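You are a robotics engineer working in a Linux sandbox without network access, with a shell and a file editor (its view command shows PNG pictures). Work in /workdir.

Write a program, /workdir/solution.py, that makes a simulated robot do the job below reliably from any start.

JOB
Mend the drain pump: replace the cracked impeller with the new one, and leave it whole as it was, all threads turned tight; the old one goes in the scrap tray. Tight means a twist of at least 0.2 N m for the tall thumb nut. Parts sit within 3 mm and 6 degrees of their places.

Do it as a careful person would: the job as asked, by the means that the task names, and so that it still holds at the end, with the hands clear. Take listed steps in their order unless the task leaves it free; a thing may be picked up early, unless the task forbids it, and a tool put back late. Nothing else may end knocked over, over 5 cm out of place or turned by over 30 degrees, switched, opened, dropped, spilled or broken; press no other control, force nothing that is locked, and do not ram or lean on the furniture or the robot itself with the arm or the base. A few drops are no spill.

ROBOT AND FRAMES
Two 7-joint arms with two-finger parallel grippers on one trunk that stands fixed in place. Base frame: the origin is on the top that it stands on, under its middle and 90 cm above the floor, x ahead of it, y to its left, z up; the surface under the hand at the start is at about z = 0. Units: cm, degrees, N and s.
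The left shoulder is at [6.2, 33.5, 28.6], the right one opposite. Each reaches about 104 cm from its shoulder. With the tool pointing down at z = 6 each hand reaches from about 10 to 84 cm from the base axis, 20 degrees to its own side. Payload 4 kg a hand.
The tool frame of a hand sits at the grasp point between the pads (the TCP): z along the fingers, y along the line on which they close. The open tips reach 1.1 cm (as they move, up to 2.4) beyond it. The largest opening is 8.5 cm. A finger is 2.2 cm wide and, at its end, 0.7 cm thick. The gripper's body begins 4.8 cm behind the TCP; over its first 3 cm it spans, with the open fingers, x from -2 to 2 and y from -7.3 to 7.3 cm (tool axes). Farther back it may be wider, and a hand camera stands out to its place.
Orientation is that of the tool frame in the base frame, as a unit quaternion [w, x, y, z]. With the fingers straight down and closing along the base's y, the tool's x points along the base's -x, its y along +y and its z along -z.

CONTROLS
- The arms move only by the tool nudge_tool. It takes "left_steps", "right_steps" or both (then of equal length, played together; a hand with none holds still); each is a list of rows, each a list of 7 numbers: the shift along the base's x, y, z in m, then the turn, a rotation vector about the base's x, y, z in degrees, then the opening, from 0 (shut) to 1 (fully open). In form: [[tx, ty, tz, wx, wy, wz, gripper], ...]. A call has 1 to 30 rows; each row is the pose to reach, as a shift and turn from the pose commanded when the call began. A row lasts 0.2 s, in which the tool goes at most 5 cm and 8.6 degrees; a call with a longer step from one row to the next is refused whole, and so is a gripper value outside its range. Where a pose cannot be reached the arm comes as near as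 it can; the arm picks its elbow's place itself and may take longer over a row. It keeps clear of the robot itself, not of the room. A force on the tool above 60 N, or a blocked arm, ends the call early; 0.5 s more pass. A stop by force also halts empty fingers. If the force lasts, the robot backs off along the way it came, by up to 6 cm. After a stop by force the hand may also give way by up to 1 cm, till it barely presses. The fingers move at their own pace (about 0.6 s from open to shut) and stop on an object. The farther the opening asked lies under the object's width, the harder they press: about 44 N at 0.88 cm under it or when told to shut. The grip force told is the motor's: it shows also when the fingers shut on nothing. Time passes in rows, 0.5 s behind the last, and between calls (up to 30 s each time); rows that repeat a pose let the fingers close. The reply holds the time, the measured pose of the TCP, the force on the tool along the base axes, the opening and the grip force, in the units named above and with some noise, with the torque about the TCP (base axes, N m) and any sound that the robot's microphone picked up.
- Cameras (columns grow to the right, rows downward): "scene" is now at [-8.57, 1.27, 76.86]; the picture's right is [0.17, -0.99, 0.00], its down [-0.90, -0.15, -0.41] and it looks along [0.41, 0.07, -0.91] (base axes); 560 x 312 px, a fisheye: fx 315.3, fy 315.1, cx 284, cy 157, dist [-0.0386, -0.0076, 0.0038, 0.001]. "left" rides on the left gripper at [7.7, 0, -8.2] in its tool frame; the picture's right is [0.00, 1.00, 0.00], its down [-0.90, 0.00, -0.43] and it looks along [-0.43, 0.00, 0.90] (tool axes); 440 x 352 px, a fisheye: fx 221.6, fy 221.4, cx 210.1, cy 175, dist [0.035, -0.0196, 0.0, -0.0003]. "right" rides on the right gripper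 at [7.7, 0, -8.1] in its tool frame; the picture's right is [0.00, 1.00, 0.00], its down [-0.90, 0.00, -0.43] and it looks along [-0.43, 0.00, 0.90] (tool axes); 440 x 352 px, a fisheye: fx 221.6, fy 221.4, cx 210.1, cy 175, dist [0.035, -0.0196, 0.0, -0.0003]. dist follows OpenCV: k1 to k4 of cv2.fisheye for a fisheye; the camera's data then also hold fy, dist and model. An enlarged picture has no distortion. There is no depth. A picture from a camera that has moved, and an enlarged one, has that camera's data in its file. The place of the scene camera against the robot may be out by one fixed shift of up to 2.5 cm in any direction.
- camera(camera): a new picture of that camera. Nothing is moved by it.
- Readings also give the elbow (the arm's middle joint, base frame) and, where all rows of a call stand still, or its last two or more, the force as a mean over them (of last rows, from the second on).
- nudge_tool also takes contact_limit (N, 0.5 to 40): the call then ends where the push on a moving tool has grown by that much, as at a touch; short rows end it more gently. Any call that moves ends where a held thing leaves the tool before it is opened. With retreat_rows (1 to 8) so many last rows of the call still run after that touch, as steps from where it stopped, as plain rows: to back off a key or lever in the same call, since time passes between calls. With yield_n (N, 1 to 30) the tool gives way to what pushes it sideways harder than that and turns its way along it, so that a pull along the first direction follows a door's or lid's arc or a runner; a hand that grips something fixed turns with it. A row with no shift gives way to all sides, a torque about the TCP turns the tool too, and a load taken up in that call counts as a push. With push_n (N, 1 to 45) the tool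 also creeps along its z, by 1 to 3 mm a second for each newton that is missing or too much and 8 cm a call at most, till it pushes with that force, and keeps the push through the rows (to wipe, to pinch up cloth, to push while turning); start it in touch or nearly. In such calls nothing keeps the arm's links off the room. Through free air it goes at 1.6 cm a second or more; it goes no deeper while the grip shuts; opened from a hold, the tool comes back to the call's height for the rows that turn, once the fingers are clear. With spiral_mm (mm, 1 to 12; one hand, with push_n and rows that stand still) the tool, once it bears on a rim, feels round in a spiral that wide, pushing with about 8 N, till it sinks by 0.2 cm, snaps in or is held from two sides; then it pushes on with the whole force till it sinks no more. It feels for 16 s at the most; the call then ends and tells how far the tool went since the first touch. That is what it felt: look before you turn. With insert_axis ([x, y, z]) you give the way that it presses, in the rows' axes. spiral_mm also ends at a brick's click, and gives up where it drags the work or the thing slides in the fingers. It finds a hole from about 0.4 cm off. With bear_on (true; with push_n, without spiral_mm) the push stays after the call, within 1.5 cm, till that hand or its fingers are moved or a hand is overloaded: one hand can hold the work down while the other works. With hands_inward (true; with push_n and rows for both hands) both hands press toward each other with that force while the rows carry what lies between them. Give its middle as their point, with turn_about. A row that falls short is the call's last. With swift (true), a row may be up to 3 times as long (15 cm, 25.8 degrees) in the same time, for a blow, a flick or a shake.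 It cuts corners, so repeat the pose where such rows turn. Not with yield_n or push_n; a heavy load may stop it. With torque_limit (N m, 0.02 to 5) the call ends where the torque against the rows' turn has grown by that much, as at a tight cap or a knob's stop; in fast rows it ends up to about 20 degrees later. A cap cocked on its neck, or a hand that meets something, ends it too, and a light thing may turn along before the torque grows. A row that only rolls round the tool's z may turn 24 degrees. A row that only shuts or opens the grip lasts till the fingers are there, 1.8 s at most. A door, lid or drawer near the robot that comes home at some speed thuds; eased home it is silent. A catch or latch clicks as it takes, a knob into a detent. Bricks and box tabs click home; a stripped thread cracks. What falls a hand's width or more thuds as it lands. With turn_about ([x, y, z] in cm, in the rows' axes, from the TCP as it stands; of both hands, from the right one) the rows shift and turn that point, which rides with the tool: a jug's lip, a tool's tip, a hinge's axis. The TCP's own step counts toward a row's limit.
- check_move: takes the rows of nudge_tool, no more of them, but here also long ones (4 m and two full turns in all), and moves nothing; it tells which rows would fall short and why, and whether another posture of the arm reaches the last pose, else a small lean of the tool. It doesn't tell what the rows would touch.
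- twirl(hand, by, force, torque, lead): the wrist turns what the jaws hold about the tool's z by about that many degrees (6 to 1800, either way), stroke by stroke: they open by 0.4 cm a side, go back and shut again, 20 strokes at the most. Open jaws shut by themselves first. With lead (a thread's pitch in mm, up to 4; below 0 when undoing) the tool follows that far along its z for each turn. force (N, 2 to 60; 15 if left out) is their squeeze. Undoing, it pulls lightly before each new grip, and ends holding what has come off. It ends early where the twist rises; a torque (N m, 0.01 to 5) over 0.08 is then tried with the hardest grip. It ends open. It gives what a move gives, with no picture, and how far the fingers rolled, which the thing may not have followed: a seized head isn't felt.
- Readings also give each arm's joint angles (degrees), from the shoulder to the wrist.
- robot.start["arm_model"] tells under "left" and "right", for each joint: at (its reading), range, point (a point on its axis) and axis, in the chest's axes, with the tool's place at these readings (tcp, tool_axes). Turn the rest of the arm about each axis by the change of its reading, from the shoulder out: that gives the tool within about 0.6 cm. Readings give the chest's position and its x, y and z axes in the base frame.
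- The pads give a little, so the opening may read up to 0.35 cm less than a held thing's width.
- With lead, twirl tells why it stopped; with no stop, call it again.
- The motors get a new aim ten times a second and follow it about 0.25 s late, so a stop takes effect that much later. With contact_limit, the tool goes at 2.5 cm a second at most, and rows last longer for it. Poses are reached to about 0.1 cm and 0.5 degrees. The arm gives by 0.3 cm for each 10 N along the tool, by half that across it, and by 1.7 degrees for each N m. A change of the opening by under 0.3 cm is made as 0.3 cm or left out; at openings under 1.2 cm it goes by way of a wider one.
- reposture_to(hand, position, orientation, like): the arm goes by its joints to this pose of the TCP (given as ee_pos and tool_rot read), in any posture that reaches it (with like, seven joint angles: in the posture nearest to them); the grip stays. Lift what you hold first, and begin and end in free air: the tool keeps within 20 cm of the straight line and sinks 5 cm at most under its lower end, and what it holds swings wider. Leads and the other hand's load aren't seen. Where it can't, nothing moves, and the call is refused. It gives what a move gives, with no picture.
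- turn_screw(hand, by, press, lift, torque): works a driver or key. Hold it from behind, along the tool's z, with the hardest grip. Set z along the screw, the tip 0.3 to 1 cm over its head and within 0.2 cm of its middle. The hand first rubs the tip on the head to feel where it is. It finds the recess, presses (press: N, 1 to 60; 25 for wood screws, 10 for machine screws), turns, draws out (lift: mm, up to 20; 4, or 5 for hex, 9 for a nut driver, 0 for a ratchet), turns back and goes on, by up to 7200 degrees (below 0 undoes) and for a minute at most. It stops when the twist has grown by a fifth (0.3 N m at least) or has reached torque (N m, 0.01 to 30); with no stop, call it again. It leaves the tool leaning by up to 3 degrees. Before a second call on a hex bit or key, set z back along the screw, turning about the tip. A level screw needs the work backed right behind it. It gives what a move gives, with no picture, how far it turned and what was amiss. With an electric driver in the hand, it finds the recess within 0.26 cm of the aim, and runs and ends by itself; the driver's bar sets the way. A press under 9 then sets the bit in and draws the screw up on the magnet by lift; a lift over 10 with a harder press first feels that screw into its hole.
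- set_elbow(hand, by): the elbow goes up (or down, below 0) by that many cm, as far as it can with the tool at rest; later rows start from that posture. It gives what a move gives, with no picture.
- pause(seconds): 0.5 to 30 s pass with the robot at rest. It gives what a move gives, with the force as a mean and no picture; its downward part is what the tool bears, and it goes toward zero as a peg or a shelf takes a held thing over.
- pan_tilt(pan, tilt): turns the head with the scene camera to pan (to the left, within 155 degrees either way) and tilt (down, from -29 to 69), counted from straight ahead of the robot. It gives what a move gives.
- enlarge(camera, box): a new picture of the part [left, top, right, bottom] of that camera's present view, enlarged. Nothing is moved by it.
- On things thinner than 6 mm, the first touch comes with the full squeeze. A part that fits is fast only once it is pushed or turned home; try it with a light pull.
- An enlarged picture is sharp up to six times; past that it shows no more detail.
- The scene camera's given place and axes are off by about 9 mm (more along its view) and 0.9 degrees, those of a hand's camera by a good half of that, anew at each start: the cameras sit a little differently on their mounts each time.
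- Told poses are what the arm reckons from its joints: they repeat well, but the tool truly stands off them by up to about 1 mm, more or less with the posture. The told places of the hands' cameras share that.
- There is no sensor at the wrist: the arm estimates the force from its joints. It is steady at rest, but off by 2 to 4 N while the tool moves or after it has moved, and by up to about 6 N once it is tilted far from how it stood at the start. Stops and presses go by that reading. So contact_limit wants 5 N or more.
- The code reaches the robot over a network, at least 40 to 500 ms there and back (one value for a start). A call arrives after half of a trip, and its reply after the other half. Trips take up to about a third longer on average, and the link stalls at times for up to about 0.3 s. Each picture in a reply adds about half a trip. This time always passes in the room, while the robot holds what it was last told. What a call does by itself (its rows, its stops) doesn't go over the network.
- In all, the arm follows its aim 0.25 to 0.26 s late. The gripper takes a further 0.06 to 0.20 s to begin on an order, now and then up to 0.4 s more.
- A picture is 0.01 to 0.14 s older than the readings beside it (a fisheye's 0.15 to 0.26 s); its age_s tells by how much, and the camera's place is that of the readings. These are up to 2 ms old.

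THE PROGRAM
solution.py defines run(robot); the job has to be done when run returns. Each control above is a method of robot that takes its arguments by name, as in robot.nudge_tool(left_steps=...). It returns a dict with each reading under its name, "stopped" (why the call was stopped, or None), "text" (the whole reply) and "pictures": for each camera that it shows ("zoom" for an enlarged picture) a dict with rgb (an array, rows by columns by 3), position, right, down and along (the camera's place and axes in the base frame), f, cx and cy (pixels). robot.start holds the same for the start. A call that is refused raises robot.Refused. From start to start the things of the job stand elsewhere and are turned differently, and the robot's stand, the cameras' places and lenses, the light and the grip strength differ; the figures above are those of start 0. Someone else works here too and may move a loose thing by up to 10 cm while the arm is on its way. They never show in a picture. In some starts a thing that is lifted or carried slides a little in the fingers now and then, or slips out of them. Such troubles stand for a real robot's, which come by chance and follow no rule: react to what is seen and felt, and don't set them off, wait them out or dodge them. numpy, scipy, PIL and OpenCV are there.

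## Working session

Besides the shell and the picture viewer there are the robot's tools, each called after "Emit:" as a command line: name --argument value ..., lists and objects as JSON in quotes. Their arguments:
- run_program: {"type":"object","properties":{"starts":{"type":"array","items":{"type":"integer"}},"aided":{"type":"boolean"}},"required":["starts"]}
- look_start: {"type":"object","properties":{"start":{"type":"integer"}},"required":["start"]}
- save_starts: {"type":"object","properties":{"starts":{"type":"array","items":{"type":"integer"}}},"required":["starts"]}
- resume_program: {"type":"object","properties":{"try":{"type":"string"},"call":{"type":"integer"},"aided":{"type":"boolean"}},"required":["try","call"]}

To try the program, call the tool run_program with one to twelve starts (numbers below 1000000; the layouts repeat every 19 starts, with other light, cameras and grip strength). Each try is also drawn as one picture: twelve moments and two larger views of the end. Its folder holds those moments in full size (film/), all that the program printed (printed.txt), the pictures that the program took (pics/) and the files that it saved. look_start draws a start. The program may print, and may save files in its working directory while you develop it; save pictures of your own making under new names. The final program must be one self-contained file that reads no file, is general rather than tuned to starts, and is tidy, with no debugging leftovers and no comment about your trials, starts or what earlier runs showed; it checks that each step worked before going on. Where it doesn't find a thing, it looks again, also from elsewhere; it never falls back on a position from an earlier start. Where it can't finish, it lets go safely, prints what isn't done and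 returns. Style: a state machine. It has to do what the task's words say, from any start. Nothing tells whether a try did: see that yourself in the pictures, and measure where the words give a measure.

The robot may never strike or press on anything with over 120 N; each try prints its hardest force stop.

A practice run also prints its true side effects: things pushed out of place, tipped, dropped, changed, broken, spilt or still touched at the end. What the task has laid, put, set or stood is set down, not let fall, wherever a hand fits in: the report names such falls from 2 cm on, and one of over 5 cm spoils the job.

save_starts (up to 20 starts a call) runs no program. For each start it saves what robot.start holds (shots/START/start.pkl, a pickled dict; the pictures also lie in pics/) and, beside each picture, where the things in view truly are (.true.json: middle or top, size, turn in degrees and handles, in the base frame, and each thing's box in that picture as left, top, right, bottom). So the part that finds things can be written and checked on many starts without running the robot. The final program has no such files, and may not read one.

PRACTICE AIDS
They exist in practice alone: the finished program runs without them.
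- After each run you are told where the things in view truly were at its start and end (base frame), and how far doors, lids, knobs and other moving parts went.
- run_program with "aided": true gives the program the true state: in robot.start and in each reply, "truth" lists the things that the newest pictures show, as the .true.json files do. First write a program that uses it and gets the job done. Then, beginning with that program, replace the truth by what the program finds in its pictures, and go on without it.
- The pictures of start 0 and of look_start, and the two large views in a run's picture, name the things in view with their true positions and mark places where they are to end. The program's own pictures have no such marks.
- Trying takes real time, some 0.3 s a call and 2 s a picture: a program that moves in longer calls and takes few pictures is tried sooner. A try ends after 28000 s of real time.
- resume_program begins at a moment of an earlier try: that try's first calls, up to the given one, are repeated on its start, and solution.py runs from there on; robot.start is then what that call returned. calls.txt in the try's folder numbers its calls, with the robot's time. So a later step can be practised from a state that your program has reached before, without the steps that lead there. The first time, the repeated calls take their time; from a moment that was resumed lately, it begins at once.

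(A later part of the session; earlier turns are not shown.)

```bash
cd /workdir && ls && ls runs && wc -l src/*.py dev/*.py && cat src/1_shapes.py
```

```text
__pycache__
dev
pics
runs
shots
solution.py
src
start0
tools
v
002_start0
003_start0
004_start0
005_start1
005_start10
005_start14
005_start17
005_start2
005_start3
005_start5
005_start6
006_start0
007_start0
007_start10
007_start17
007_start3
008_start0
008_start10
008_start17
008_start3
   262 src/1_shapes.py
   196 src/2_sight.py
   149 src/3_arm.py
   138 src/4_bench.py
   521 src/5_job.py
    95 dev/ba.py
  1266 dev/final.py
    83 dev/geo.py
    96 dev/hooks.py
    37 dev/models.py
    22 dev/t1.py
    14 dev/t2.py
    55 dev/view0.py
     3 dev/x1.py
  2937 total
"""Mend the drain pump with the right arm.

Every part has a small solid model. The model's outline is fitted to the hand camera's pictures,
which tells where a part is: on the board, on the pump or between the fingers. A state machine
(Repair) takes the parts one by one to their goals, and checks each step by sight, feel or sound.

Lengths are in cm and angles in degrees. A pose is a 4 x 4 matrix, in the base frame unless stated.
"""
import itertools
from collections import namedtuple

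import cv2
import numpy as np
from numpy.linalg import inv, norm
from scipy import ndimage
from scipy.spatial.transform import Rotation


# ---------------------------------------------------------------------------------------- geometry

def pose(place=(0, 0, 0), turn=(0, 0, 0)):
    matrix = np.eye(4)
    matrix[:3, :3] = cv2.Rodrigues(np.radians(np.array(turn, float)))[0]
    matrix[:3, 3] = place
    return matrix


def spin(angle):
    return pose(turn=(0, 0, angle))


def pitch(angle):
    return pose(turn=(0, angle, 0))


def raised(matrix, height):
    return pose((0, 0, height)) @ matrix


def apply(matrix, points):
    return np.asarray(points, float) @ matrix[:3, :3].T + matrix[:3, 3]


def turn_of(matrix):
    return Rotation.from_matrix(matrix[:3, :3]).as_rotvec(degrees=True)


def unit(vectors):
    return vectors / (norm(vectors, axis=-1, keepdims=True) + 1e-12)


def angle_between(a, b):
    return np.degrees(np.arctan2(norm(np.cross(a, b)), np.dot(a, b)))


def lattice(*axes):
    return np.stack(np.meshgrid(*axes, indexing="ij"), -1).astype(float)


def span(reach, step):
    count = int(round(reach / step))
    return np.arange(-count, count + 1) * step


UP = np.array([0.0, 0.0, 1.0])
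DOWN = pitch(180)


# ------------------------------------------------------------------------------------------ solids

WOOD, BLUE, BLACK, GREY, WHITE, BRASS, ORANGE, RED, BROWN, STEEL, HOLE, VAGUE = range(12)
PALETTE = np.sqrt([(170, 135, 95), (80, 102, 132), (30, 30, 33), (160, 160, 158), (195, 193, 190),
                   (150, 100, 35), (220, 112, 35), (160, 45, 38), (112, 72, 40), (150, 148, 145),
                   (55, 52, 52), (60, 60, 62)])


def stretch(start, end, step):
    """Points along a straight edge, and its direction at each."""
    way = np.subtract(end, start)
    count = int(round(norm(way) / step))
    return start + np.outer((np.arange(count) + 0.5) / max(count, 1), way), np.tile(unit(way), (count, 1))


class Cone:
    """A cut cone round z, between two (radius, height) pairs."""

    def __init__(self, paint, low, high, at):
        self.paint, self.at = paint, at
        (self.r0, self.z0), (self.r1, self.z1) = low, high
        self.slope = (self.r1 - self.r0) / (self.z1 - self.z0)

    def hit(self, eye, rays):
        dx, dy, dz = rays.T
        ends = (np.array([[self.z0], [self.z1]]) - eye[2]) / dz
        near, far = ends.min(0), ends.max(0)
        r, dr = self.r0 + self.slope * (eye[2] - self.z0), self.slope * dz
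        a = dx * dx + dy * dy - dr * dr
        b = eye[0] * dx + eye[1] * dy - r * dr
        c = eye[0] ** 2 + eye[1] ** 2 - r * r
        depth = np.where((a * near + 2 * b) * near + c <= 0, near, (-b - np.sqrt(b * b - a * c)) / a)
        return np.where((depth >= near) & (depth <= far) & (depth > 0), depth, np.inf)

    def edges(self, eye, step):
        for r, z in ((self.r0, self.z0), (self.r1, self.z1)):
            a = np.linspace(0, 2 * np.pi, max(12, int(2 * np.pi * r / step)), endpoint=False)
            yield np.c_[r * np.cos(a), r * np.sin(a), 0 * a + z], np.c_[-np.sin(a), np.cos(a), 0 * a]
        cosine = (self.r0 + self.slope * (eye[2] - self.z0)) / (np.hypot(*eye[:2]) + 1e-9)
        if abs(cosine) < 1:
            for a in np.arctan2(eye[1], eye[0]) + np.arccos(cosine) * np.array([1, -1]):
                yield stretch([self.r0 * np.cos(a), self.r0 * np.sin(a), self.z0],
                              [self.r1 * np.cos(a), self.r1 * np.sin(a), self.z1], step)


class Block:
    def __init__(self, paint, low, high, at=np.eye(4)):
        self.paint, self.at = paint, at
        self.corners = np.sort(np.array([low, high], float), axis=0)

    def hit(self, eye, rays):
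        ends = (self.corners - eye)[:, None] / rays
        near, far = ends.min(0).max(1), ends.max(0).min(1)
        return np.where((near <= far) & (near > 0), near, np.inf)

    def edges(self, eye, step):
        for pick in np.ndindex(2, 2, 2):
            start = self.corners[pick, [0, 1, 2]]
            for axis in np.flatnonzero(np.array(pick) == 0):
                end = start.copy()
                end[axis] = self.corners[1, axis]
                yield stretch(start, end, step)


def lathe(paint, profile, at=np.eye(4)):
    return [Cone(paint, low, high, at) for low, high in zip(profile, profile[1:]) if high[1] > low[1]]


def disc(paint, radius, height, at=np.eye(4)):
    return lathe(paint, [(radius, height - 0.005), (radius, height + 0.005)], at)


def cast(scene, eye, rays):
    """Depth, in ray lengths, and paint of what each ray from the eye meets first."""
    depth, paint = np.full(len(rays), np.inf), np.full(len(rays), WOOD)
    ways = unit(rays)
    with np.errstate(all="ignore"):
        for thing in scene:
            towards = thing.middle - eye
            near = np.flatnonzero(towards @ towards - (ways @ towards) ** 2 < thing.size ** 2)
            for solid in thing.solids if len(near) else ():
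                back = inv(thing.pose @ solid.at)
                reach = solid.hit(apply(back, eye), rays[near] @ back[:3, :3].T)
                first = reach < depth[near]
                depth[near[first]], paint[near[first]] = reach[first], solid.paint
    return depth, paint


# ------------------------------------------------------------------------------------------ things

class Thing:
    """A solid model with its origin under its middle. It stands by itself or rides on a carrier."""

    def __init__(self, name, solids, radius, height, paints=(), repeats=360):
        self.name, self.solids, self.radius, self.height = name, solids, radius, height
        self.paints = paints            # the colours that give it away from afar
        self.repeats = repeats          # it looks the same after this turn; 0 if it is round
        self.size = np.hypot(radius, height / 2) + 0.1
        self.rests = [np.eye(4)]        # the ways in which it can lie on a level top
        self.carrier, self.offset = None, None

    @property
    def pose(self):
        return self.offset if self.carrier is None else self.carrier.pose @ self.offset

    @pose.setter
    def pose(self, matrix):
        self.offset = matrix if self.carrier is None else inv(self.carrier.pose) @ matrix

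    @property
    def middle(self):
        return apply(self.pose, UP * self.height / 2)

    def ride(self, carrier):
        """Stay in place, and from now on move with the carrier (None: with nothing)."""
        place = self.pose
        self.carrier = carrier
        self.pose = place


Grip = namedtuple("Grip", "width gape level past")


class Part(Thing):
    """A thing to be handled.

    grip: its width between the pads, the opening to come at it with, the height on its axis that
    the pads aim at, and how far the finger tips go past that point.
    seat: its pose in the motor's frame. entry: how far above the seat it meets its stud or shaft.
    """

    def __init__(self, *model, grip, seat, entry):
        super().__init__(*model)
        self.grip, self.seat, self.entry = grip, seat, entry

    def mount(self, motor):
        self.carrier, self.offset = motor, self.seat


STUDS = [spin(angle) @ pose((5.4, 0, 0)) for angle in (0, 115, -115)]
BOARD_TOP = 0.9
TRAY_FLOOR = 0.4


def make_motor():
    solids = [Block(VAGUE, (-6, -7.7, 0), (6, 7.7, 0.6)), Block(VAGUE, (-3.5, -4.5, 0), (3.5, 4.5, 5.8))]
    solids += lathe(BLACK, [(6.6, 5.9), (6.6, 6.15)]) + disc(RED, 3.23, 6.21) + disc(BLACK, 2.95, 6.22)
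    solids += lathe(BRASS, [(0.79, 6.2), (0.79, 6.37)]) + lathe(HOLE, [(0.39, 6.37), (0.39, 8.88)])
    solids += lathe(STEEL, [(0.39, 8.88), (0.33, 8.98)])
    for stud in STUDS:
        solids += lathe(STEEL, [(0.3, 6.2), (0.3, 8.08), (0.22, 8.17)], stud)
    return Thing("pump", solids, 9.8, 9.0, [BLACK])


def make_tray():
    solids = [Block(RED, (-4.9, -5.9, 0.1), (4.9, 5.9, TRAY_FLOOR))]
    for side in (1, -1):
        solids += [Block(RED, (4.6 * side, -5.9, 0.1), (5 * side, 5.9, 2.8)),
                   Block(RED, (-4.9, 5.6 * side, 0.1), (4.9, 6 * side, 2.8))]
    return Thing("scrap tray", solids, 7.8, 2.8, [RED], 180)


def make_nut(number):
    solids = lathe(BRASS, [(0.88, 0), (0.88, 0.47), (0.63, 0.47), (0.63, 3.26)]) + disc(HOLE, 0.38, 0)
    solids += lathe(BLACK, [(1.28, 3.26), (1.28, 4.39), (1.15, 4.6)])
    return Part(f"thumb nut {number + 1}", solids, 1.3, 4.6, [BLACK, BRASS], 0,
                grip=Grip(2.45, 3.5, 3.95, 0.6), seat=raised(STUDS[number], 6.7), entry=1.5)


def make_housing():
    solids = lathe(GREY, [(3.3, 0), (3.3, 3.28), (1.51, 3.28), (1.51, 5.57), (1.58, 5.97), (1.51, 6.6)])
    solids += lathe(GREY, [(1.01, 2.5), (1.01, 6.18)], pose((0, 0, 1.71), (0, -90, 0)))
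    solids += disc(HOLE, 1.19, 6.6)
    for stud in STUDS:
        solids += [Block(GREY, (-3, -0.79, 0.09), (-0.5, 0.79, 0.49), stud)]
        solids += lathe(GREY, [(0.96, 0.09), (0.96, 0.5)], stud) + disc(HOLE, 0.37, 0.5, stud)
    return Part("housing", solids, 6.4, 6.6, [GREY], 360,
                grip=Grip(2.99, 4.6, 5.6, 1.05), seat=pose(6.2 * UP), entry=2.0)


def make_cap():
    solids = lathe(ORANGE, [(0.81, 0.08), (0.81, 1.39), (0.66, 1.5)]) + disc(HOLE, 0.4, 0.08)
    return Part("shaft cap", solids, 0.85, 1.5, [ORANGE], 0,
                grip=Grip(1.59, 3.2, 0.85, 0.6), seat=pose(8.2 * UP), entry=0.8)


def make_impeller(name, paint):
    solids = lathe(paint, [(2.41, 0.12), (2.41, 0.28), (0.8, 0.28), (0.8, 1.8)])
    solids += disc(HOLE, 0.44, 1.8) + disc(HOLE, 0.44, 0.12)
    solids += [Block(paint, (-0.14, -2.34, 0.2), (0.14, 2.34, 1.71), spin(angle)) for angle in (0, 60, 120)]
    return Part(name, solids, 2.45, 1.8, [paint], 60,
                grip=Grip(4.67, 6.2, 1.05, 0.65), seat=pose(6.4 * UP), entry=2.6)
```

```bash
cd /workdir && cat src/2_sight.py src/3_arm.py
```

```text
# ------------------------------------------------------------------------------------------- sight

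Edges = namedtuple("Edges", "points along out change")

# How freely a fit may shift and turn a thing along and about the axes of a frame.
STANDING = (0.5, 0.5, 0, 0, 0, 5)
GRIPPED = (0.1, 0.1, 0, 0, 0, 5)
SLIDING = (0.2, 0.1, 1, 0.5, 4, 10)
CAMERA_PLAY = (0.6, 0.6, 0.6, 0.6, 0.6, 0.6)


def camera_pose(picture):
    axes = np.c_[picture["right"], picture["down"], picture["along"]]
    return pose(picture["position"], turn_of(axes))


class View:
    """A picture, and the pose of the camera that took it."""

    def __init__(self, picture, camera):
        self.picture, self.camera = picture, camera
        self.image = cv2.GaussianBlur(np.sqrt(picture["rgb"].astype(np.float32)), (0, 0), 0.8)

    @property
    def eye(self):
        return self.camera[:3, 3]

    def project(self, points):
        lens, seen = self.picture, apply(inv(self.camera), points)
        if lens.get("model") == "fisheye":
            aside = np.hypot(seen[..., 0], seen[..., 1]) + 1e-9
            angle = np.arctan2(aside, seen[..., 2])
            scale = angle * np.polyval([*lens["dist"][::-1], 1], angle * angle) / aside
        else:
            scale = 1 / np.maximum(seen[..., 2], 1e-3)
        focal, centre = [lens["f"], lens.get("fy", lens["f"])], [lens["cx"], lens["cy"]]
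        return seen[..., :2] * scale[..., None] * focal + centre

    def shows(self, points):
        pixels = self.project(points)
        inside = (pixels > 4).all(-1) & (pixels < np.subtract(self.image.shape[1::-1], 5)).all(-1)
        return inside & (unit(points - self.eye) @ self.camera[:3, 2] > 0.5)

    def colours(self, points):
        """Colours at a two-dimensional array of points."""
        pixels = self.project(points).astype(np.float32)
        return cv2.remap(self.image, pixels, None, cv2.INTER_LINEAR, borderMode=cv2.BORDER_REPLICATE)

    def pixel_size(self, point):
        return norm(point - self.eye) / self.picture["f"]


def outline(view, thing, scene):
    """The visible edges of a thing and its riders, with the change of colour expected across them."""
    step = max(0.08, thing.radius / 30)
    found = []
    for member in [thing] + [other for other in scene if other.carrier is thing]:
        for solid in member.solids:
            frame = member.pose @ solid.at
            for points, along in solid.edges(apply(inv(frame), view.eye), step):
                found.append((apply(frame, points), along @ frame[:3, :3].T, np.full(len(points), solid.paint)))
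    points, along, own = map(np.concatenate, zip(*found))
    rays = points - view.eye
    side = unit(np.cross(along, rays))
    depth, paint = cast(scene, view.eye, np.vstack([rays + 0.02 * side, rays - 0.02 * side]))
    behind, paint = (depth.reshape(2, -1) - 1) * norm(rays, axis=1), paint.reshape(2, -1)
    inner = (paint == own) & (abs(behind) < 1.5) & (behind[::-1] > -0.05)
    keep = inner.any(0) & (paint[0] != paint[1]) & (paint != VAGUE).all(0) & view.shows(points)
    out = np.where(inner[0, :, None], -side, side)
    change = unit(PALETTE[np.where(inner[0], paint[1], paint[0])] - PALETTE[own])
    return Edges(points[keep], along[keep], out[keep], change[keep])


def measure(view, edges, reach):
    """How far outward the picture shows each edge point, and how clearly (0 to 1)."""
    pixel = view.pixel_size(edges.points.mean(0))
    step = max(reach / 12, 0.7 * pixel)
    offsets = span(reach + 3 * step, step)
    across = edges.points[:, None] + offsets[:, None] * edges.out[:, None]
    aside = max(step, 1.5 * pixel) * edges.along[:, None]
    profile = np.mean([view.colours(across + k * aside) for k in (-1, 0, 1)], axis=0)
    slope = np.einsum("nsc,nc->ns", profile[:, 2:] - profile[:, :-2], edges.change)
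    before, at, after, offsets = slope[:, :-2], slope[:, 1:-1], slope[:, 2:], offsets[2:-2]
    peaks = np.where((at >= before) & (at >= after), np.maximum(at, 0), 0)
    best = np.arange(len(at)), (peaks * np.exp(-(offsets / reach) ** 2)).argmax(1)
    bend = np.minimum(before[best] - 2 * at[best] + after[best], -1e-6)
    between = np.clip(0.5 * (before[best] - after[best]) / bend, -1, 1)
    return offsets[best[1]] + between * step, np.clip((peaks[best] - 0.2) / 0.6, 0, 1)


def leverage(edges, frame):
    """How far each edge point moves outward per shift along, and turn about, the axes of a frame."""
    axes = frame[:3, :3]
    return np.c_[edges.out @ axes, np.radians(np.cross(edges.points - frame[:3, 3], edges.out)) @ axes]


def solve(levers, offsets, weights, slack, so_far, reach):
    """The motion that best explains the offsets, ignoring outliers and held back by the slack."""
    stiffness = np.maximum(slack, 1e-4) ** -2.0
    motion = np.zeros(len(slack))
    for _ in range(6):
        trust = weights / (1 + (3 * (offsets - levers @ motion) / reach) ** 2) / 0.06 ** 2
        motion = np.linalg.solve((levers.T * trust) @ levers + np.diag(stiffness),
                                 (levers.T * trust) @ offsets - stiffness * so_far)
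    return motion


def fit(view, thing, scene, slack, frame, reach):
    """Move a thing until its outline lies on the picture's edges.

    Returns the share of the outline that the picture bears out, and the outline's number of points.
    """
    finest = max(0.07, 1.5 * view.pixel_size(thing.middle))
    so_far = np.zeros(6)
    for reach in np.geomspace(max(reach, finest), finest, 4):
        edges = outline(view, thing, scene)
        if len(edges.points) < 12:
            return 0.0, 0
        offsets, weights = measure(view, edges, reach)
        levers = leverage(edges, frame)
        motion = solve(levers, offsets, weights, slack, so_far, reach)
        moved = frame @ pose(motion[:3], motion[3:])
        thing.pose, frame, so_far = moved @ inv(frame) @ thing.pose, moved, so_far + motion
    return np.mean(weights * (abs(offsets - levers @ motion) < 0.75 * finest)), len(offsets)


def sweep(view, thing, scene, shifts, grain):
    """Try the thing's outline at many shifts. Returns the best score, and the pose that has it."""
    edges = outline(view, thing, scene)
    if len(edges.points) < 12:
        return -np.inf, thing.pose
    some = slice(None, None, 1 + len(edges.points) // 160)
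    places, across = edges.points[some] + shifts[:, None], grain * edges.out[some]
    contrast = np.einsum("snc,nc->sn", view.colours(places + across) - view.colours(places - across),
                         edges.change[some])
    scores = (np.clip(contrast, -1, 2.5).mean(1) - 0.8) * len(edges.points)
    return scores.max(), pose(shifts[scores.argmax()]) @ thing.pose


def grain_of(thing):
    return 0.12 + 0.035 * thing.radius


def level_shifts(reach, step):
    return lattice(span(reach, step), span(reach, step), 0).reshape(-1, 3)


def unlike(colours, paint):
    """How far colours are from a paint, allowing for shade."""
    light = (colours * paint).sum(-1, keepdims=True) / (paint * paint).sum(-1, keepdims=True)
    return norm(colours - np.clip(light, 0.72, 1.15) * paint, axis=-1)


class Eye:
    """The camera of a hand."""

    def __init__(self, robot, arm):
        self.robot, self.arm = robot, arm
        self.lens = robot.start["pictures"][arm.side]
        self.mount = inv(arm.pose) @ camera_pose(self.lens)
        self.error = np.eye(4)          # the camera's true pose in the frame of its told one

    def view(self, reply):
        picture = next(iter(reply["pictures"].values()))
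        self.arm.pose = camera_pose(picture) @ inv(self.mount)
        return View(picture, camera_pose(picture) @ self.error)

    def whole(self):
        return self.view(self.robot.camera(camera=self.arm.side))

    def zoom(self, point, radius):
        wide = View(self.lens, self.arm.pose @ self.mount @ self.error)
        frame = np.array(wide.image.shape[1::-1])
        half = int(np.clip(radius / wide.pixel_size(point), frame[0] / 12, 140))
        middle = np.clip(wide.project(point), half, frame - half)
        box = [int(corner) for corner in (*(middle - half), *(middle + half))]
        return self.view(self.robot.enlarge(camera=self.arm.side, box=box))

    def calibrate(self, views, thing, scene):
        """Find the camera's error from views of one thing, taken with the wrist rolled to all sides."""
        slack, so_far = np.r_[STANDING, CAMERA_PLAY], np.zeros(12)
        for reach in (0.6, 0.4, 0.25, 0.15, 0.08, 0.08):
            found = []
            for view in views:
                self.arm.pose = camera_pose(view.picture) @ inv(self.mount)
                view.camera = camera_pose(view.picture) @ self.error
                edges = outline(view, thing, scene)
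                levers = np.c_[leverage(edges, thing.pose), -leverage(edges, view.camera)]
                found.append((levers, *measure(view, edges, reach)))
            levers, offsets, weights = map(np.concatenate, zip(*found))
            motion = solve(levers, offsets, weights, slack, so_far, reach)
            thing.pose = thing.pose @ pose(motion[:3], motion[3:6])
            self.error, so_far = self.error @ pose(motion[6:9], motion[9:]), so_far + motion
        return np.mean(weights * (abs(offsets - levers @ motion) < 0.08))


# --------------------------------------------------------------------------------------------- arm

SHOULDER = np.array([6.2, -33.5, 28.6])
WRIST = np.array([0.0, 0.0, -31.0])     # in the tool's frame
REACH = (26.0, 71.5)                    # from the shoulder to the wrist
ROLL = 165.0                            # how far the wrist may roll either way
ROLL_STEP = 23.6
FULL_OPENING = 8.5


class Slipped(Exception):
    """The part in the hand is gone."""


class Stuck(Exception):
    """The job can't go on."""


def tip(opening):
    """How far the finger tips reach beyond the TCP."""
    return np.sqrt(32.66 - (opening / 2 - 0.6) ** 2) - 3.3


def hand_blocks(opening):
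    """The hand as blocks in the tool's frame, from the fingers back to the wrist."""
    end, pad = tip(opening), opening / 2
    blocks = [((-2, -7.3, -7.8), (2, 7.3, -4.8))]
    for side in (1, -1):
        blocks += [((-1.1, side * pad, end - 4), (1.1, side * (pad + 0.7), end)),
                   ((-1.3, side * (pad + 0.6), end - 4), (1.3, side * (pad + 1.5), end - 0.6)),
                   ((-2, side * pad, -4.8), (2, side * (pad + 3.5), end - 3.7))]
    return blocks


def hull(opening):
    """Points all over the hand, its camera and the wrist, in the tool's frame."""
    blocks = hand_blocks(opening) + [((2, -2.5, -11), (9.7, 2.5, -6.3)), ((-4.7, -5, -35), (4.7, 5, -10))]
    points = []
    for corners in np.sort(blocks, axis=1):
        step = 0.6 if corners[1, 2] > -1 else 2.5
        axes = [np.linspace(low, high, int(np.ceil((high - low) / step)) + 1) for low, high in corners.T]
        points.append(lattice(*axes).reshape(-1, 3))
    return np.vstack(points)


def reachable(tool, spare=0.0):
    return REACH[0] + spare <= norm(apply(tool, WRIST) - SHOULDER) <= REACH[1] - spare


def tool_pose(place, yaw, lean=(0, 0, 0)):
    return pose(place, lean) @ spin(yaw) @ DOWN


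def attitude(tool):
    """The wrist's roll, the yaw that it leads to (not wrapped), and the lean from straight down."""
    lean = unit(np.cross(-UP, tool[:3, 2])) * angle_between(-UP, tool[:3, 2])
    ahead, arm = -(pose(turn=-lean) @ tool)[:2, 0], apply(tool, WRIST) - SHOULDER
    yaw, bearing = np.degrees(np.arctan2([ahead[1], arm[1]], [ahead[0], arm[0]]))
    roll = (yaw - bearing) % 360 - 180
    return roll, roll + bearing - 180, lean


def rolled(tool, roll):
    """The same pose of an upright tool, with the wrist at another roll."""
    return tool @ spin(attitude(tool)[0] - roll)


class Arm(Thing):
    """One arm. As a thing, it is the hand that hides part of each picture and carries a part."""

    def __init__(self, robot, side):
        super().__init__("hand", [], 13, 0)
        self.robot, self.side, self.load = robot, side, None
        self.read(robot.start)
        self.opening = self.width

    def read(self, reply):
        w, x, y, z = self.reading("tool_rot", reply)
        self.reply = reply
        self.pose = pose(self.reading("ee_pos"), Rotation.from_quat([x, y, z, w]).as_rotvec(degrees=True))
        self.width = float(self.reading("gripper_width"))
        self.solids = [Block(VAGUE, *(np.sort(block, axis=0) + [[-0.1], [0.1]]))
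                       for block in hand_blocks(self.width)]
        if self.load and self.width < self.load.grip.width - 0.6:
            raise Slipped

    def reading(self, name, reply=None):
        return np.array((reply or self.reply)[f"{self.side}_{name}"], float)

    @property
    def level(self):
        return self.pose[2, 3]

    @property
    def roll(self):
        return attitude(self.pose)[0]

    def nudge(self, rows, opening=None, **stops):
        """Play rows of (shift, turn) from the commanded pose. Returns why it stopped early, if it did."""
        self.opening = self.opening if opening is None else opening
        jaws = float(np.clip(self.opening / FULL_OPENING, 0, 1))
        steps = [[*map(float, np.divide(shift, 100)), *map(float, turn), jaws] for shift, turn in rows]
        self.read(self.robot.nudge_tool(**{f"{self.side}_steps": steps}, **stops))
        return self.reply["stopped"]

    def jaws(self, opening):
        self.nudge([(0 * UP, 0 * UP)], opening)

    def lift(self, height):
        """A small step up or down from the commanded pose, also under load."""
        self.nudge([(height * UP, 0 * UP)] * 3)

    def twist(self, angle, rise, opening, **stops):
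        """Set the jaws, then roll about the upright while following a thread."""
        shares = np.linspace(0, 1, int(np.ceil(abs(angle) / ROLL_STEP)) + 1)
        return self.nudge([(share * rise * UP, share * angle * UP) for share in shares], opening, **stops)

    def move(self, *goals, opening=None, pace=4.0, **stops):
        """Go through the goals in straight lines, by at most pace cm a row. True if it got there."""
        path = [self.pose]
        for goal in goals:
            start, (_, yaw0, lean0), (_, yaw1, lean1) = path[-1][:3, 3], attitude(path[-1]), attitude(goal)
            rows = max(norm(goal[:3, 3] - start) / pace, (abs(yaw1 - yaw0) + norm(lean1 - lean0)) / 8)
            for share in np.linspace(0, 1, int(rows) + 2)[1:]:
                path.append(tool_pose(start + share * (goal[:3, 3] - start), yaw0 + share * (yaw1 - yaw0),
                                      lean0 + share * (lean1 - lean0)))
            path.append(goal)
        for first in range(0, len(path) - 1, 21):
            origin = path[first]
            rows = [(tool[:3, 3] - origin[:3, 3], turn_of(tool @ inv(origin))) for tool in path[first + 1:first + 22]]
            if self.nudge(rows, opening, **stops):
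                self.jaws(self.opening)
                return False
            if norm(self.pose[:3, 3] - origin[:3, 3] - rows[-1][0]) > 0.6:
                return False
        return True

    def feel(self, goal, pace=0.5, force=6):
        """Go to the goal until something is in the way, and make sure that a touch is a real one."""
        for attempt in range(4):
            before = self.pose[:3, 3]
            if self.move(goal, pace=pace, contact_limit=force):
                return True
            if attempt and norm(self.pose[:3, 3] - before) < 0.15:
                break
            pace = min(pace, 0.2)
        return False
```

```bash
cd /workdir && cat src/4_bench.py && cat dev/hooks.py dev/x1.py tools/mk.sh
```

```text
# ------------------------------------------------------------------------------------------- bench

CELL = 0.3
GRID = lattice(np.arange(-6, 66, CELL), np.arange(-60, 66, CELL), 0)[:, :, 0]


def grasp(part, turn, tilt):
    """A tool pose in the part's frame, with the finger tips clear of what the part stands on."""
    grip, angle = part.grip, np.radians(tilt)
    level = max(grip.level, 0.25 + grip.past * np.cos(angle) + 1.1 * abs(np.sin(angle)))
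    return pose(level * UP) @ spin(turn) @ DOWN @ pitch(tilt) @ pose((grip.past - tip(grip.width)) * UP)


class Terrain:
    """Height maps of what the hand has to keep clear of."""

    def __init__(self, bench, without):
        eye = np.array([30.0, 0.0, 5000.0])
        scene = [thing for thing in bench.scene() if thing not in (without, bench.arm)]
        depth = cast(scene, eye, GRID.reshape(-1, 3) - eye)[0].reshape(GRID.shape[:2])
        self.heights = np.maximum(eye[2] * (1 - depth), 0)
        self.inset = (bench.board.solids[0].corners[1] - abs(apply(inv(bench.board.pose), GRID)))[..., :2].min(-1)
        self.tight = ndimage.maximum_filter(self.heights, 3)
        self.roomy = ndimage.maximum_filter(self.heights, 9)
        self.unknown = np.clip(-1.3 * (self.inset + 1.5), 0, 28)    # whatever stands round the board

    def strain(self, tool, points):
        """How awkward a tool pose is, for a hand made of these points; infinite where it won't do."""
        roll, _, lean = attitude(tool)
        if abs(roll) > ROLL or not (reachable(tool) and reachable(raised(tool, 10))):
            return np.inf
        points = apply(tool, points)
        cells = np.round((points[:, :2] - GRID[0, 0, :2]) / CELL).astype(int)
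        cells = tuple(np.clip(cells, 0, np.subtract(self.heights.shape, 1)).T)
        if (points[:, 2] < self.tight[cells] + 0.05).any():
            return np.inf
        risk = (points[:, 2] < self.roomy[cells]).any() + 4 * (points[:, 2] < self.unknown[cells]).any()
        return risk + norm(lean) / 10 + (roll / 150) ** 6 + abs(roll - 100) / 200

    def easiest(self, tools, points):
        """The least strain among tool poses, and the pose that has it."""
        return min(((self.strain(tool, points), tool) for tool in tools),
                   key=lambda option: option[0], default=(np.inf, None))


class Bench:
    """What is known of the things in front of the robot."""

    def __init__(self, arm):
        self.arm = arm
        self.board = Thing("board", [], 60, 0)
        self.motor, self.tray = make_motor(), make_tray()
        self.nuts = [make_nut(number) for number in range(len(STUDS))]
        self.housing, self.cap = make_housing(), make_cap()
        self.old, self.new = make_impeller("cracked impeller", BROWN), make_impeller("new impeller", WHITE)
        self.things = [self.board, self.motor, self.tray, *self.nuts, self.housing, self.cap, self.old, self.new]
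        for part in (*self.nuts, self.housing, self.cap, self.old):
            part.mount(self.motor)
        self.cluttered = np.zeros(GRID.shape[:2], bool)

    def scene(self):
        return [self.arm] + [thing for thing in self.things
                             if thing.offset is not None and (thing.carrier or thing).offset is not None]

    def top(self):
        """The height that everything on the board stays under."""
        return max([thing.pose[2, 3] + thing.height for thing in self.scene()
                    if self.arm not in (thing, thing.carrier)] + [BOARD_TOP + self.motor.height])

    def find_board(self, view):
        points = GRID + BOARD_TOP * UP
        red, green, blue = np.moveaxis(ndimage.gaussian_filter(view.colours(points), (2, 2, 0)), -1, 0)
        bluish = view.shows(points) & (green > 1.01 * red) & (blue > green) & (blue > 6)
        patches, count = ndimage.label(ndimage.binary_opening(bluish, iterations=5))
        areas = np.bincount(patches.ravel())[1:]
        if not count or areas.max() * CELL ** 2 < 400:
            return False
        corners = points[np.isin(patches, 1 + np.flatnonzero(areas > 0.2 * areas.max()))]
        (x, y), (width, length), angle = cv2.minAreaRect(corners[:, :2].astype(np.float32))
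        self.board.solids = [Block(BLUE, (-width / 2, -length / 2, 0), (width / 2, length / 2, BOARD_TOP))]
        self.board.pose = pose((x, y, 0), angle * UP)
        return min(width, length) < 36

    def scan(self, view, height):
        """Compare a picture with the known things, over a level grid of points.

        Returns the points, their colours as under plain light, how unexpected those are, and which
        of the points the picture tells about.
        """
        points = GRID + height * UP
        colours = view.colours(points)
        paint = cast(self.scene(), view.eye, points.reshape(-1, 3) - view.eye)[1].reshape(GRID.shape[:2])
        told = view.shows(points) & (ndimage.maximum_filter(paint, 5) == ndimage.minimum_filter(paint, 5))
        told &= (paint != VAGUE) & (norm(points - view.eye, axis=-1) < 2.2 * view.eye[2])
        if (told & (paint == BLUE)).any():
            colours = colours * PALETTE[BLUE] / np.median(colours[told & (paint == BLUE)], axis=0)
        oddness = np.zeros(paint.shape)
        for kind in np.unique(paint[told]):
            here = told & (paint == kind)
            oddness[here] = unlike(colours[here], np.median(colours[here], axis=0))
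        return points, colours, oddness, told

    def note_clutter(self, view):
        _, _, oddness, told = self.scan(view, BOARD_TOP + 0.5)
        self.cluttered[told] = ndimage.binary_opening(oddness > 1.8, iterations=1)[told]

    def likely_spots(self, view, thing, near):
        """Points where the picture shows the thing's colours and nothing known explains them."""
        points, colours, oddness, _ = self.scan(view, BOARD_TOP + thing.height / 2)
        likeness = np.clip(oddness - np.min([unlike(colours, PALETTE[paint]) for paint in thing.paints], 0), 0, 2.5)
        likeness = ndimage.gaussian_filter(likeness, 0.5 * thing.radius / CELL)
        peaks = (likeness == ndimage.maximum_filter(likeness, int(2 * (thing.radius + 1) / CELL))) & (likeness > 0.2)
        spots = points[peaks]
        beside = np.maximum(abs(apply(inv(self.board.pose), spots)) - self.board.solids[0].corners[1], 0)
        worth = likeness[peaks] / (1 + (norm(beside[:, :2], axis=1) / 2.5) ** 2)
        if near is not None:
            worth /= 1 + (norm((spots - near)[:, :2], axis=1) / 25) ** 2
        return [spots[index] for index in np.argsort(-worth) if worth[index] > 0.03]

    def free_spots(self, part, terrain):
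        """A few places on the board to park a part: roomy, within easy reach and near the pump."""
        taken = (terrain.heights > BOARD_TOP + 0.2) | (self.cluttered & (terrain.inset > 1))
        room = np.minimum(ndimage.distance_transform_edt(~taken) * CELL, terrain.inset + 1.5) - part.radius
        wrist = GRID + (BOARD_TOP + grasp(part, 0, 0)[2, 3]) * UP - WRIST - SHOULDER
        within = (norm(wrist, axis=-1) > REACH[0] + 2) & (norm(wrist + 10 * UP, axis=-1) < REACH[1] - 2)
        worth = np.minimum(room, 4.5) - 0.04 * norm(GRID - self.motor.pose[:3, 3], axis=-1)
        worth[~within | (room < 0.5) | (terrain.inset < part.radius + 0.5)] = -np.inf
        spots = []
        while len(spots) < 6 and worth.max() > -np.inf:
            spots.append(GRID.reshape(-1, 3)[worth.argmax()] + BOARD_TOP * UP)
            worth[norm((GRID - spots[-1])[..., :2], axis=-1) < 5] = -np.inf
        return spots

    def in_tray(self, part):
        x, y, z = apply(inv(self.tray.pose), part.middle)
        return abs(x) < 4.6 and abs(y) < 5.6 and z < 3.2




# ======================================================================= development hooks
import builtins, pickle, time, os, traceback
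np.set_printoptions(precision=2, suppress=True, linewidth=200)
_log = open('log.txt', 'a')
def L(*a): builtins.print(*a, file=_log, flush=True)
DEV = dict(n=0, truth=[], rep=None, calls=0, depth=0)
def _tname(t):
    n = t.name
    return {'pump': 'pump motor', 'housing': 'pump housing'}.get(n, 'tall thumb nut' if 'nut' in n else n)
def _cmp(t):
    if t.offset is None: return 'none'
    c = t.middle; s = f'at {c}'
    tilt = angle_between(UP, t.pose[:3, 2])
    s += ' yaw %.1f tilt %.1f' % (np.degrees(np.arctan2(t.pose[1, 0], t.pose[0, 0])), tilt)
    ts = [x for x in DEV['truth'] if x['name'] == _tname(t) and 'centre' in x]
    if ts:
        x = min(ts, key=lambda x: norm(np.array(x['centre']) - c))
        s += f" | err {c - np.array(x['centre'])} true yaw {x['yaw'] + 90:.0f} tilt {x['tilt']}"
    return s
class Spy:
    def __init__(s, robot): s._r = robot; s.start = robot.start; s.Refused = robot.Refused
    def __getattr__(s, name):
        f = getattr(s._r, name)
        def call(**kw):
            DEV['calls'] += 1
            try: r = f(**kw)
            except s.Refused as e:
                L('   REFUSED', name, e, kw); raise
            if r.get('pictures') and 'truth' in r: DEV['truth'] = r['truth']
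            r.pop('truth', None)
            if 'right_ee_pos' in r:
                side = 'left' if 'left_steps' in kw else 'right'; k = side + '_'
                rows = kw.get(k + 'steps'); ex = {a: b for a, b in kw.items() if 'steps' not in a}
                what = f"{len(rows)}r {np.array(rows[-1][:3]) * 100} {np.array(rows[-1][3:6]).round(1)} g{rows[-1][6] * 8.5:.1f}" if rows else name
                known = ('clock', 'left_', 'right_', 'chest', 'head ', 'right joints', 'left joints', 'stops so far')
                extra = [l[:260] for l in r['text'].split('\n') if l.strip() and not l.startswith(known)]
                L(f"   .{DEV['calls']} t{r['clock']:.0f} {what} {ex or ''} -> p{r[k + 'ee_pos']} F{r[k + 'wrist_force']} Tz{r[k + 'ft_torque'][2]} w{r[k + 'gripper_width']} J7 {r[k + 'joint angles'][6]:.0f} J3 {r[k + 'joint angles'][2]:.0f}", *extra)
            return r
        return call
def _overlay(view, thing, scene, tag):
    im = view.picture['rgb'][:, :, ::-1].copy()
    if thing is not None and thing.offset is not None:
        for u, v in view.project(outline(view, thing, scene).points): cv2.circle(im, (int(u * 16), int(v * 16)), 10, (0, 255, 0), -1, cv2.LINE_AA, 4)
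    cv2.imwrite(f"o{DEV['n']:03d}_{tag}.jpg", im, [cv2.IMWRITE_JPEG_QUALITY, 90])
_view = Eye.view
def _view2(self, reply):
    v = _view(self, reply); DEV['n'] += 1; DEV['view'] = v; b = DEV['rep'].bench
    st = {t.name: (None if t.carrier is None else t.carrier.name, t.offset) for t in b.things}
    pickle.dump(dict(picture=v.picture, camera=v.camera, tool=self.arm.pose, width=self.arm.width, truth=DEV['truth'], state=st,
                     board=b.board.solids[0].corners if b.board.solids else None), open(f"p{DEV['n']:03d}.pkl", 'wb'))
    if v.picture.get('model') == 'fisheye': _overlay(v, None, None, 'whole')
    return v
Eye.view = _view2
_fit = fit
def fit(view, thing, scene, slack, frame, reach):
    r = _fit(view, thing, scene, slack, frame, reach); DEV['fits'] = DEV.get('fits', []) + [f'{r[0]:.2f}/{r[1]}']; DEV['last'] = thing
    return r
def _wrap_look(name):
    f = getattr(Repair, name)
    def g(self, *a, **k):
        DEV['fits'] = []; t0 = time.process_time()
        r = f(self, *a, **k); thing = a[0] if a else self.arm.load
        extra = ''
        if name == 'see_load':
            H = thing.offset; extra = f' inhand {H[:3, 3]} turn {turn_of(H @ self.hold)} planned {inv(self.hold)[:3, 3]}'
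        L(f"  #{DEV['n']} {name} {thing.name} {r} {' '.join(DEV['fits'])} {_cmp(thing)}{extra} cpu {time.process_time() - t0:.1f}")
        _overlay(DEV['view'], thing, self.bench.scene(), name + '_' + thing.name.replace(' ', ''))
        return r
    setattr(Repair, name, g)
for _n in ('see', 'see_load', 'recognise'): _wrap_look(_n)
def _wrap_state(name):
    f = getattr(Repair, name)
    def g(self):
        DEV['fits'] = []
        L(f"== {name} [{self.tasks[0][0].name + ' ' + self.tasks[0][1] if self.tasks else ''}] goal {self.goal} tries {self.tries} t {self.arm.reply['clock']:.0f} call {DEV['calls']}")
        for pre in PRE.get(name, ()): pre(self)
        try: r = f(self)
        except Exception as e:
            L('  !!', repr(e))
            if not isinstance(e, (Slipped, Stuck)): L(traceback.format_exc())
            raise
        if name == 'calibrate': L('  error', self.eye.error[:3, 3], turn_of(self.eye.error), DEV['fits'], _cmp(self.bench.motor))
        if name == 'confirm': L('  confirm', DEV['fits'], _cmp(self.part))
        for post in POST.get(name, ()): post(self)
        return r
    g.__name__ = name
    setattr(Repair, name, g)
PRE, POST = {}, {}
for _n in 'survey calibrate approach search grip unscrew lift carry set_down insert press screw tighten confirm recover inspect give_up'.split():
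    if hasattr(Repair, _n): _wrap_state(_n)
def print(*a): builtins.print(*a); L('PRINT', *a)
def run(robot):
    DEV['rep'] = rep = Repair(Spy(robot))
    rep.run(); L('END', rep.arm.reply['clock'], 'cpu', time.process_time())
def _t1(rep):
    for i in range(3): rep.robot.pause(seconds=1.5)
PRE['tighten']=[_t1]
#!/bin/bash
# mk.sh [extra dev files]: builds solution.py; "final" builds it without hooks
cd /workdir
cat src/[1-9]_*.py > dev/final.py
if [ "$1" == final ]; then cp dev/final.py solution.py; else cat dev/final.py dev/hooks.py "$@" > solution.py; fi
python3 -m py_compile solution.py && wc -l dev/final.py
```

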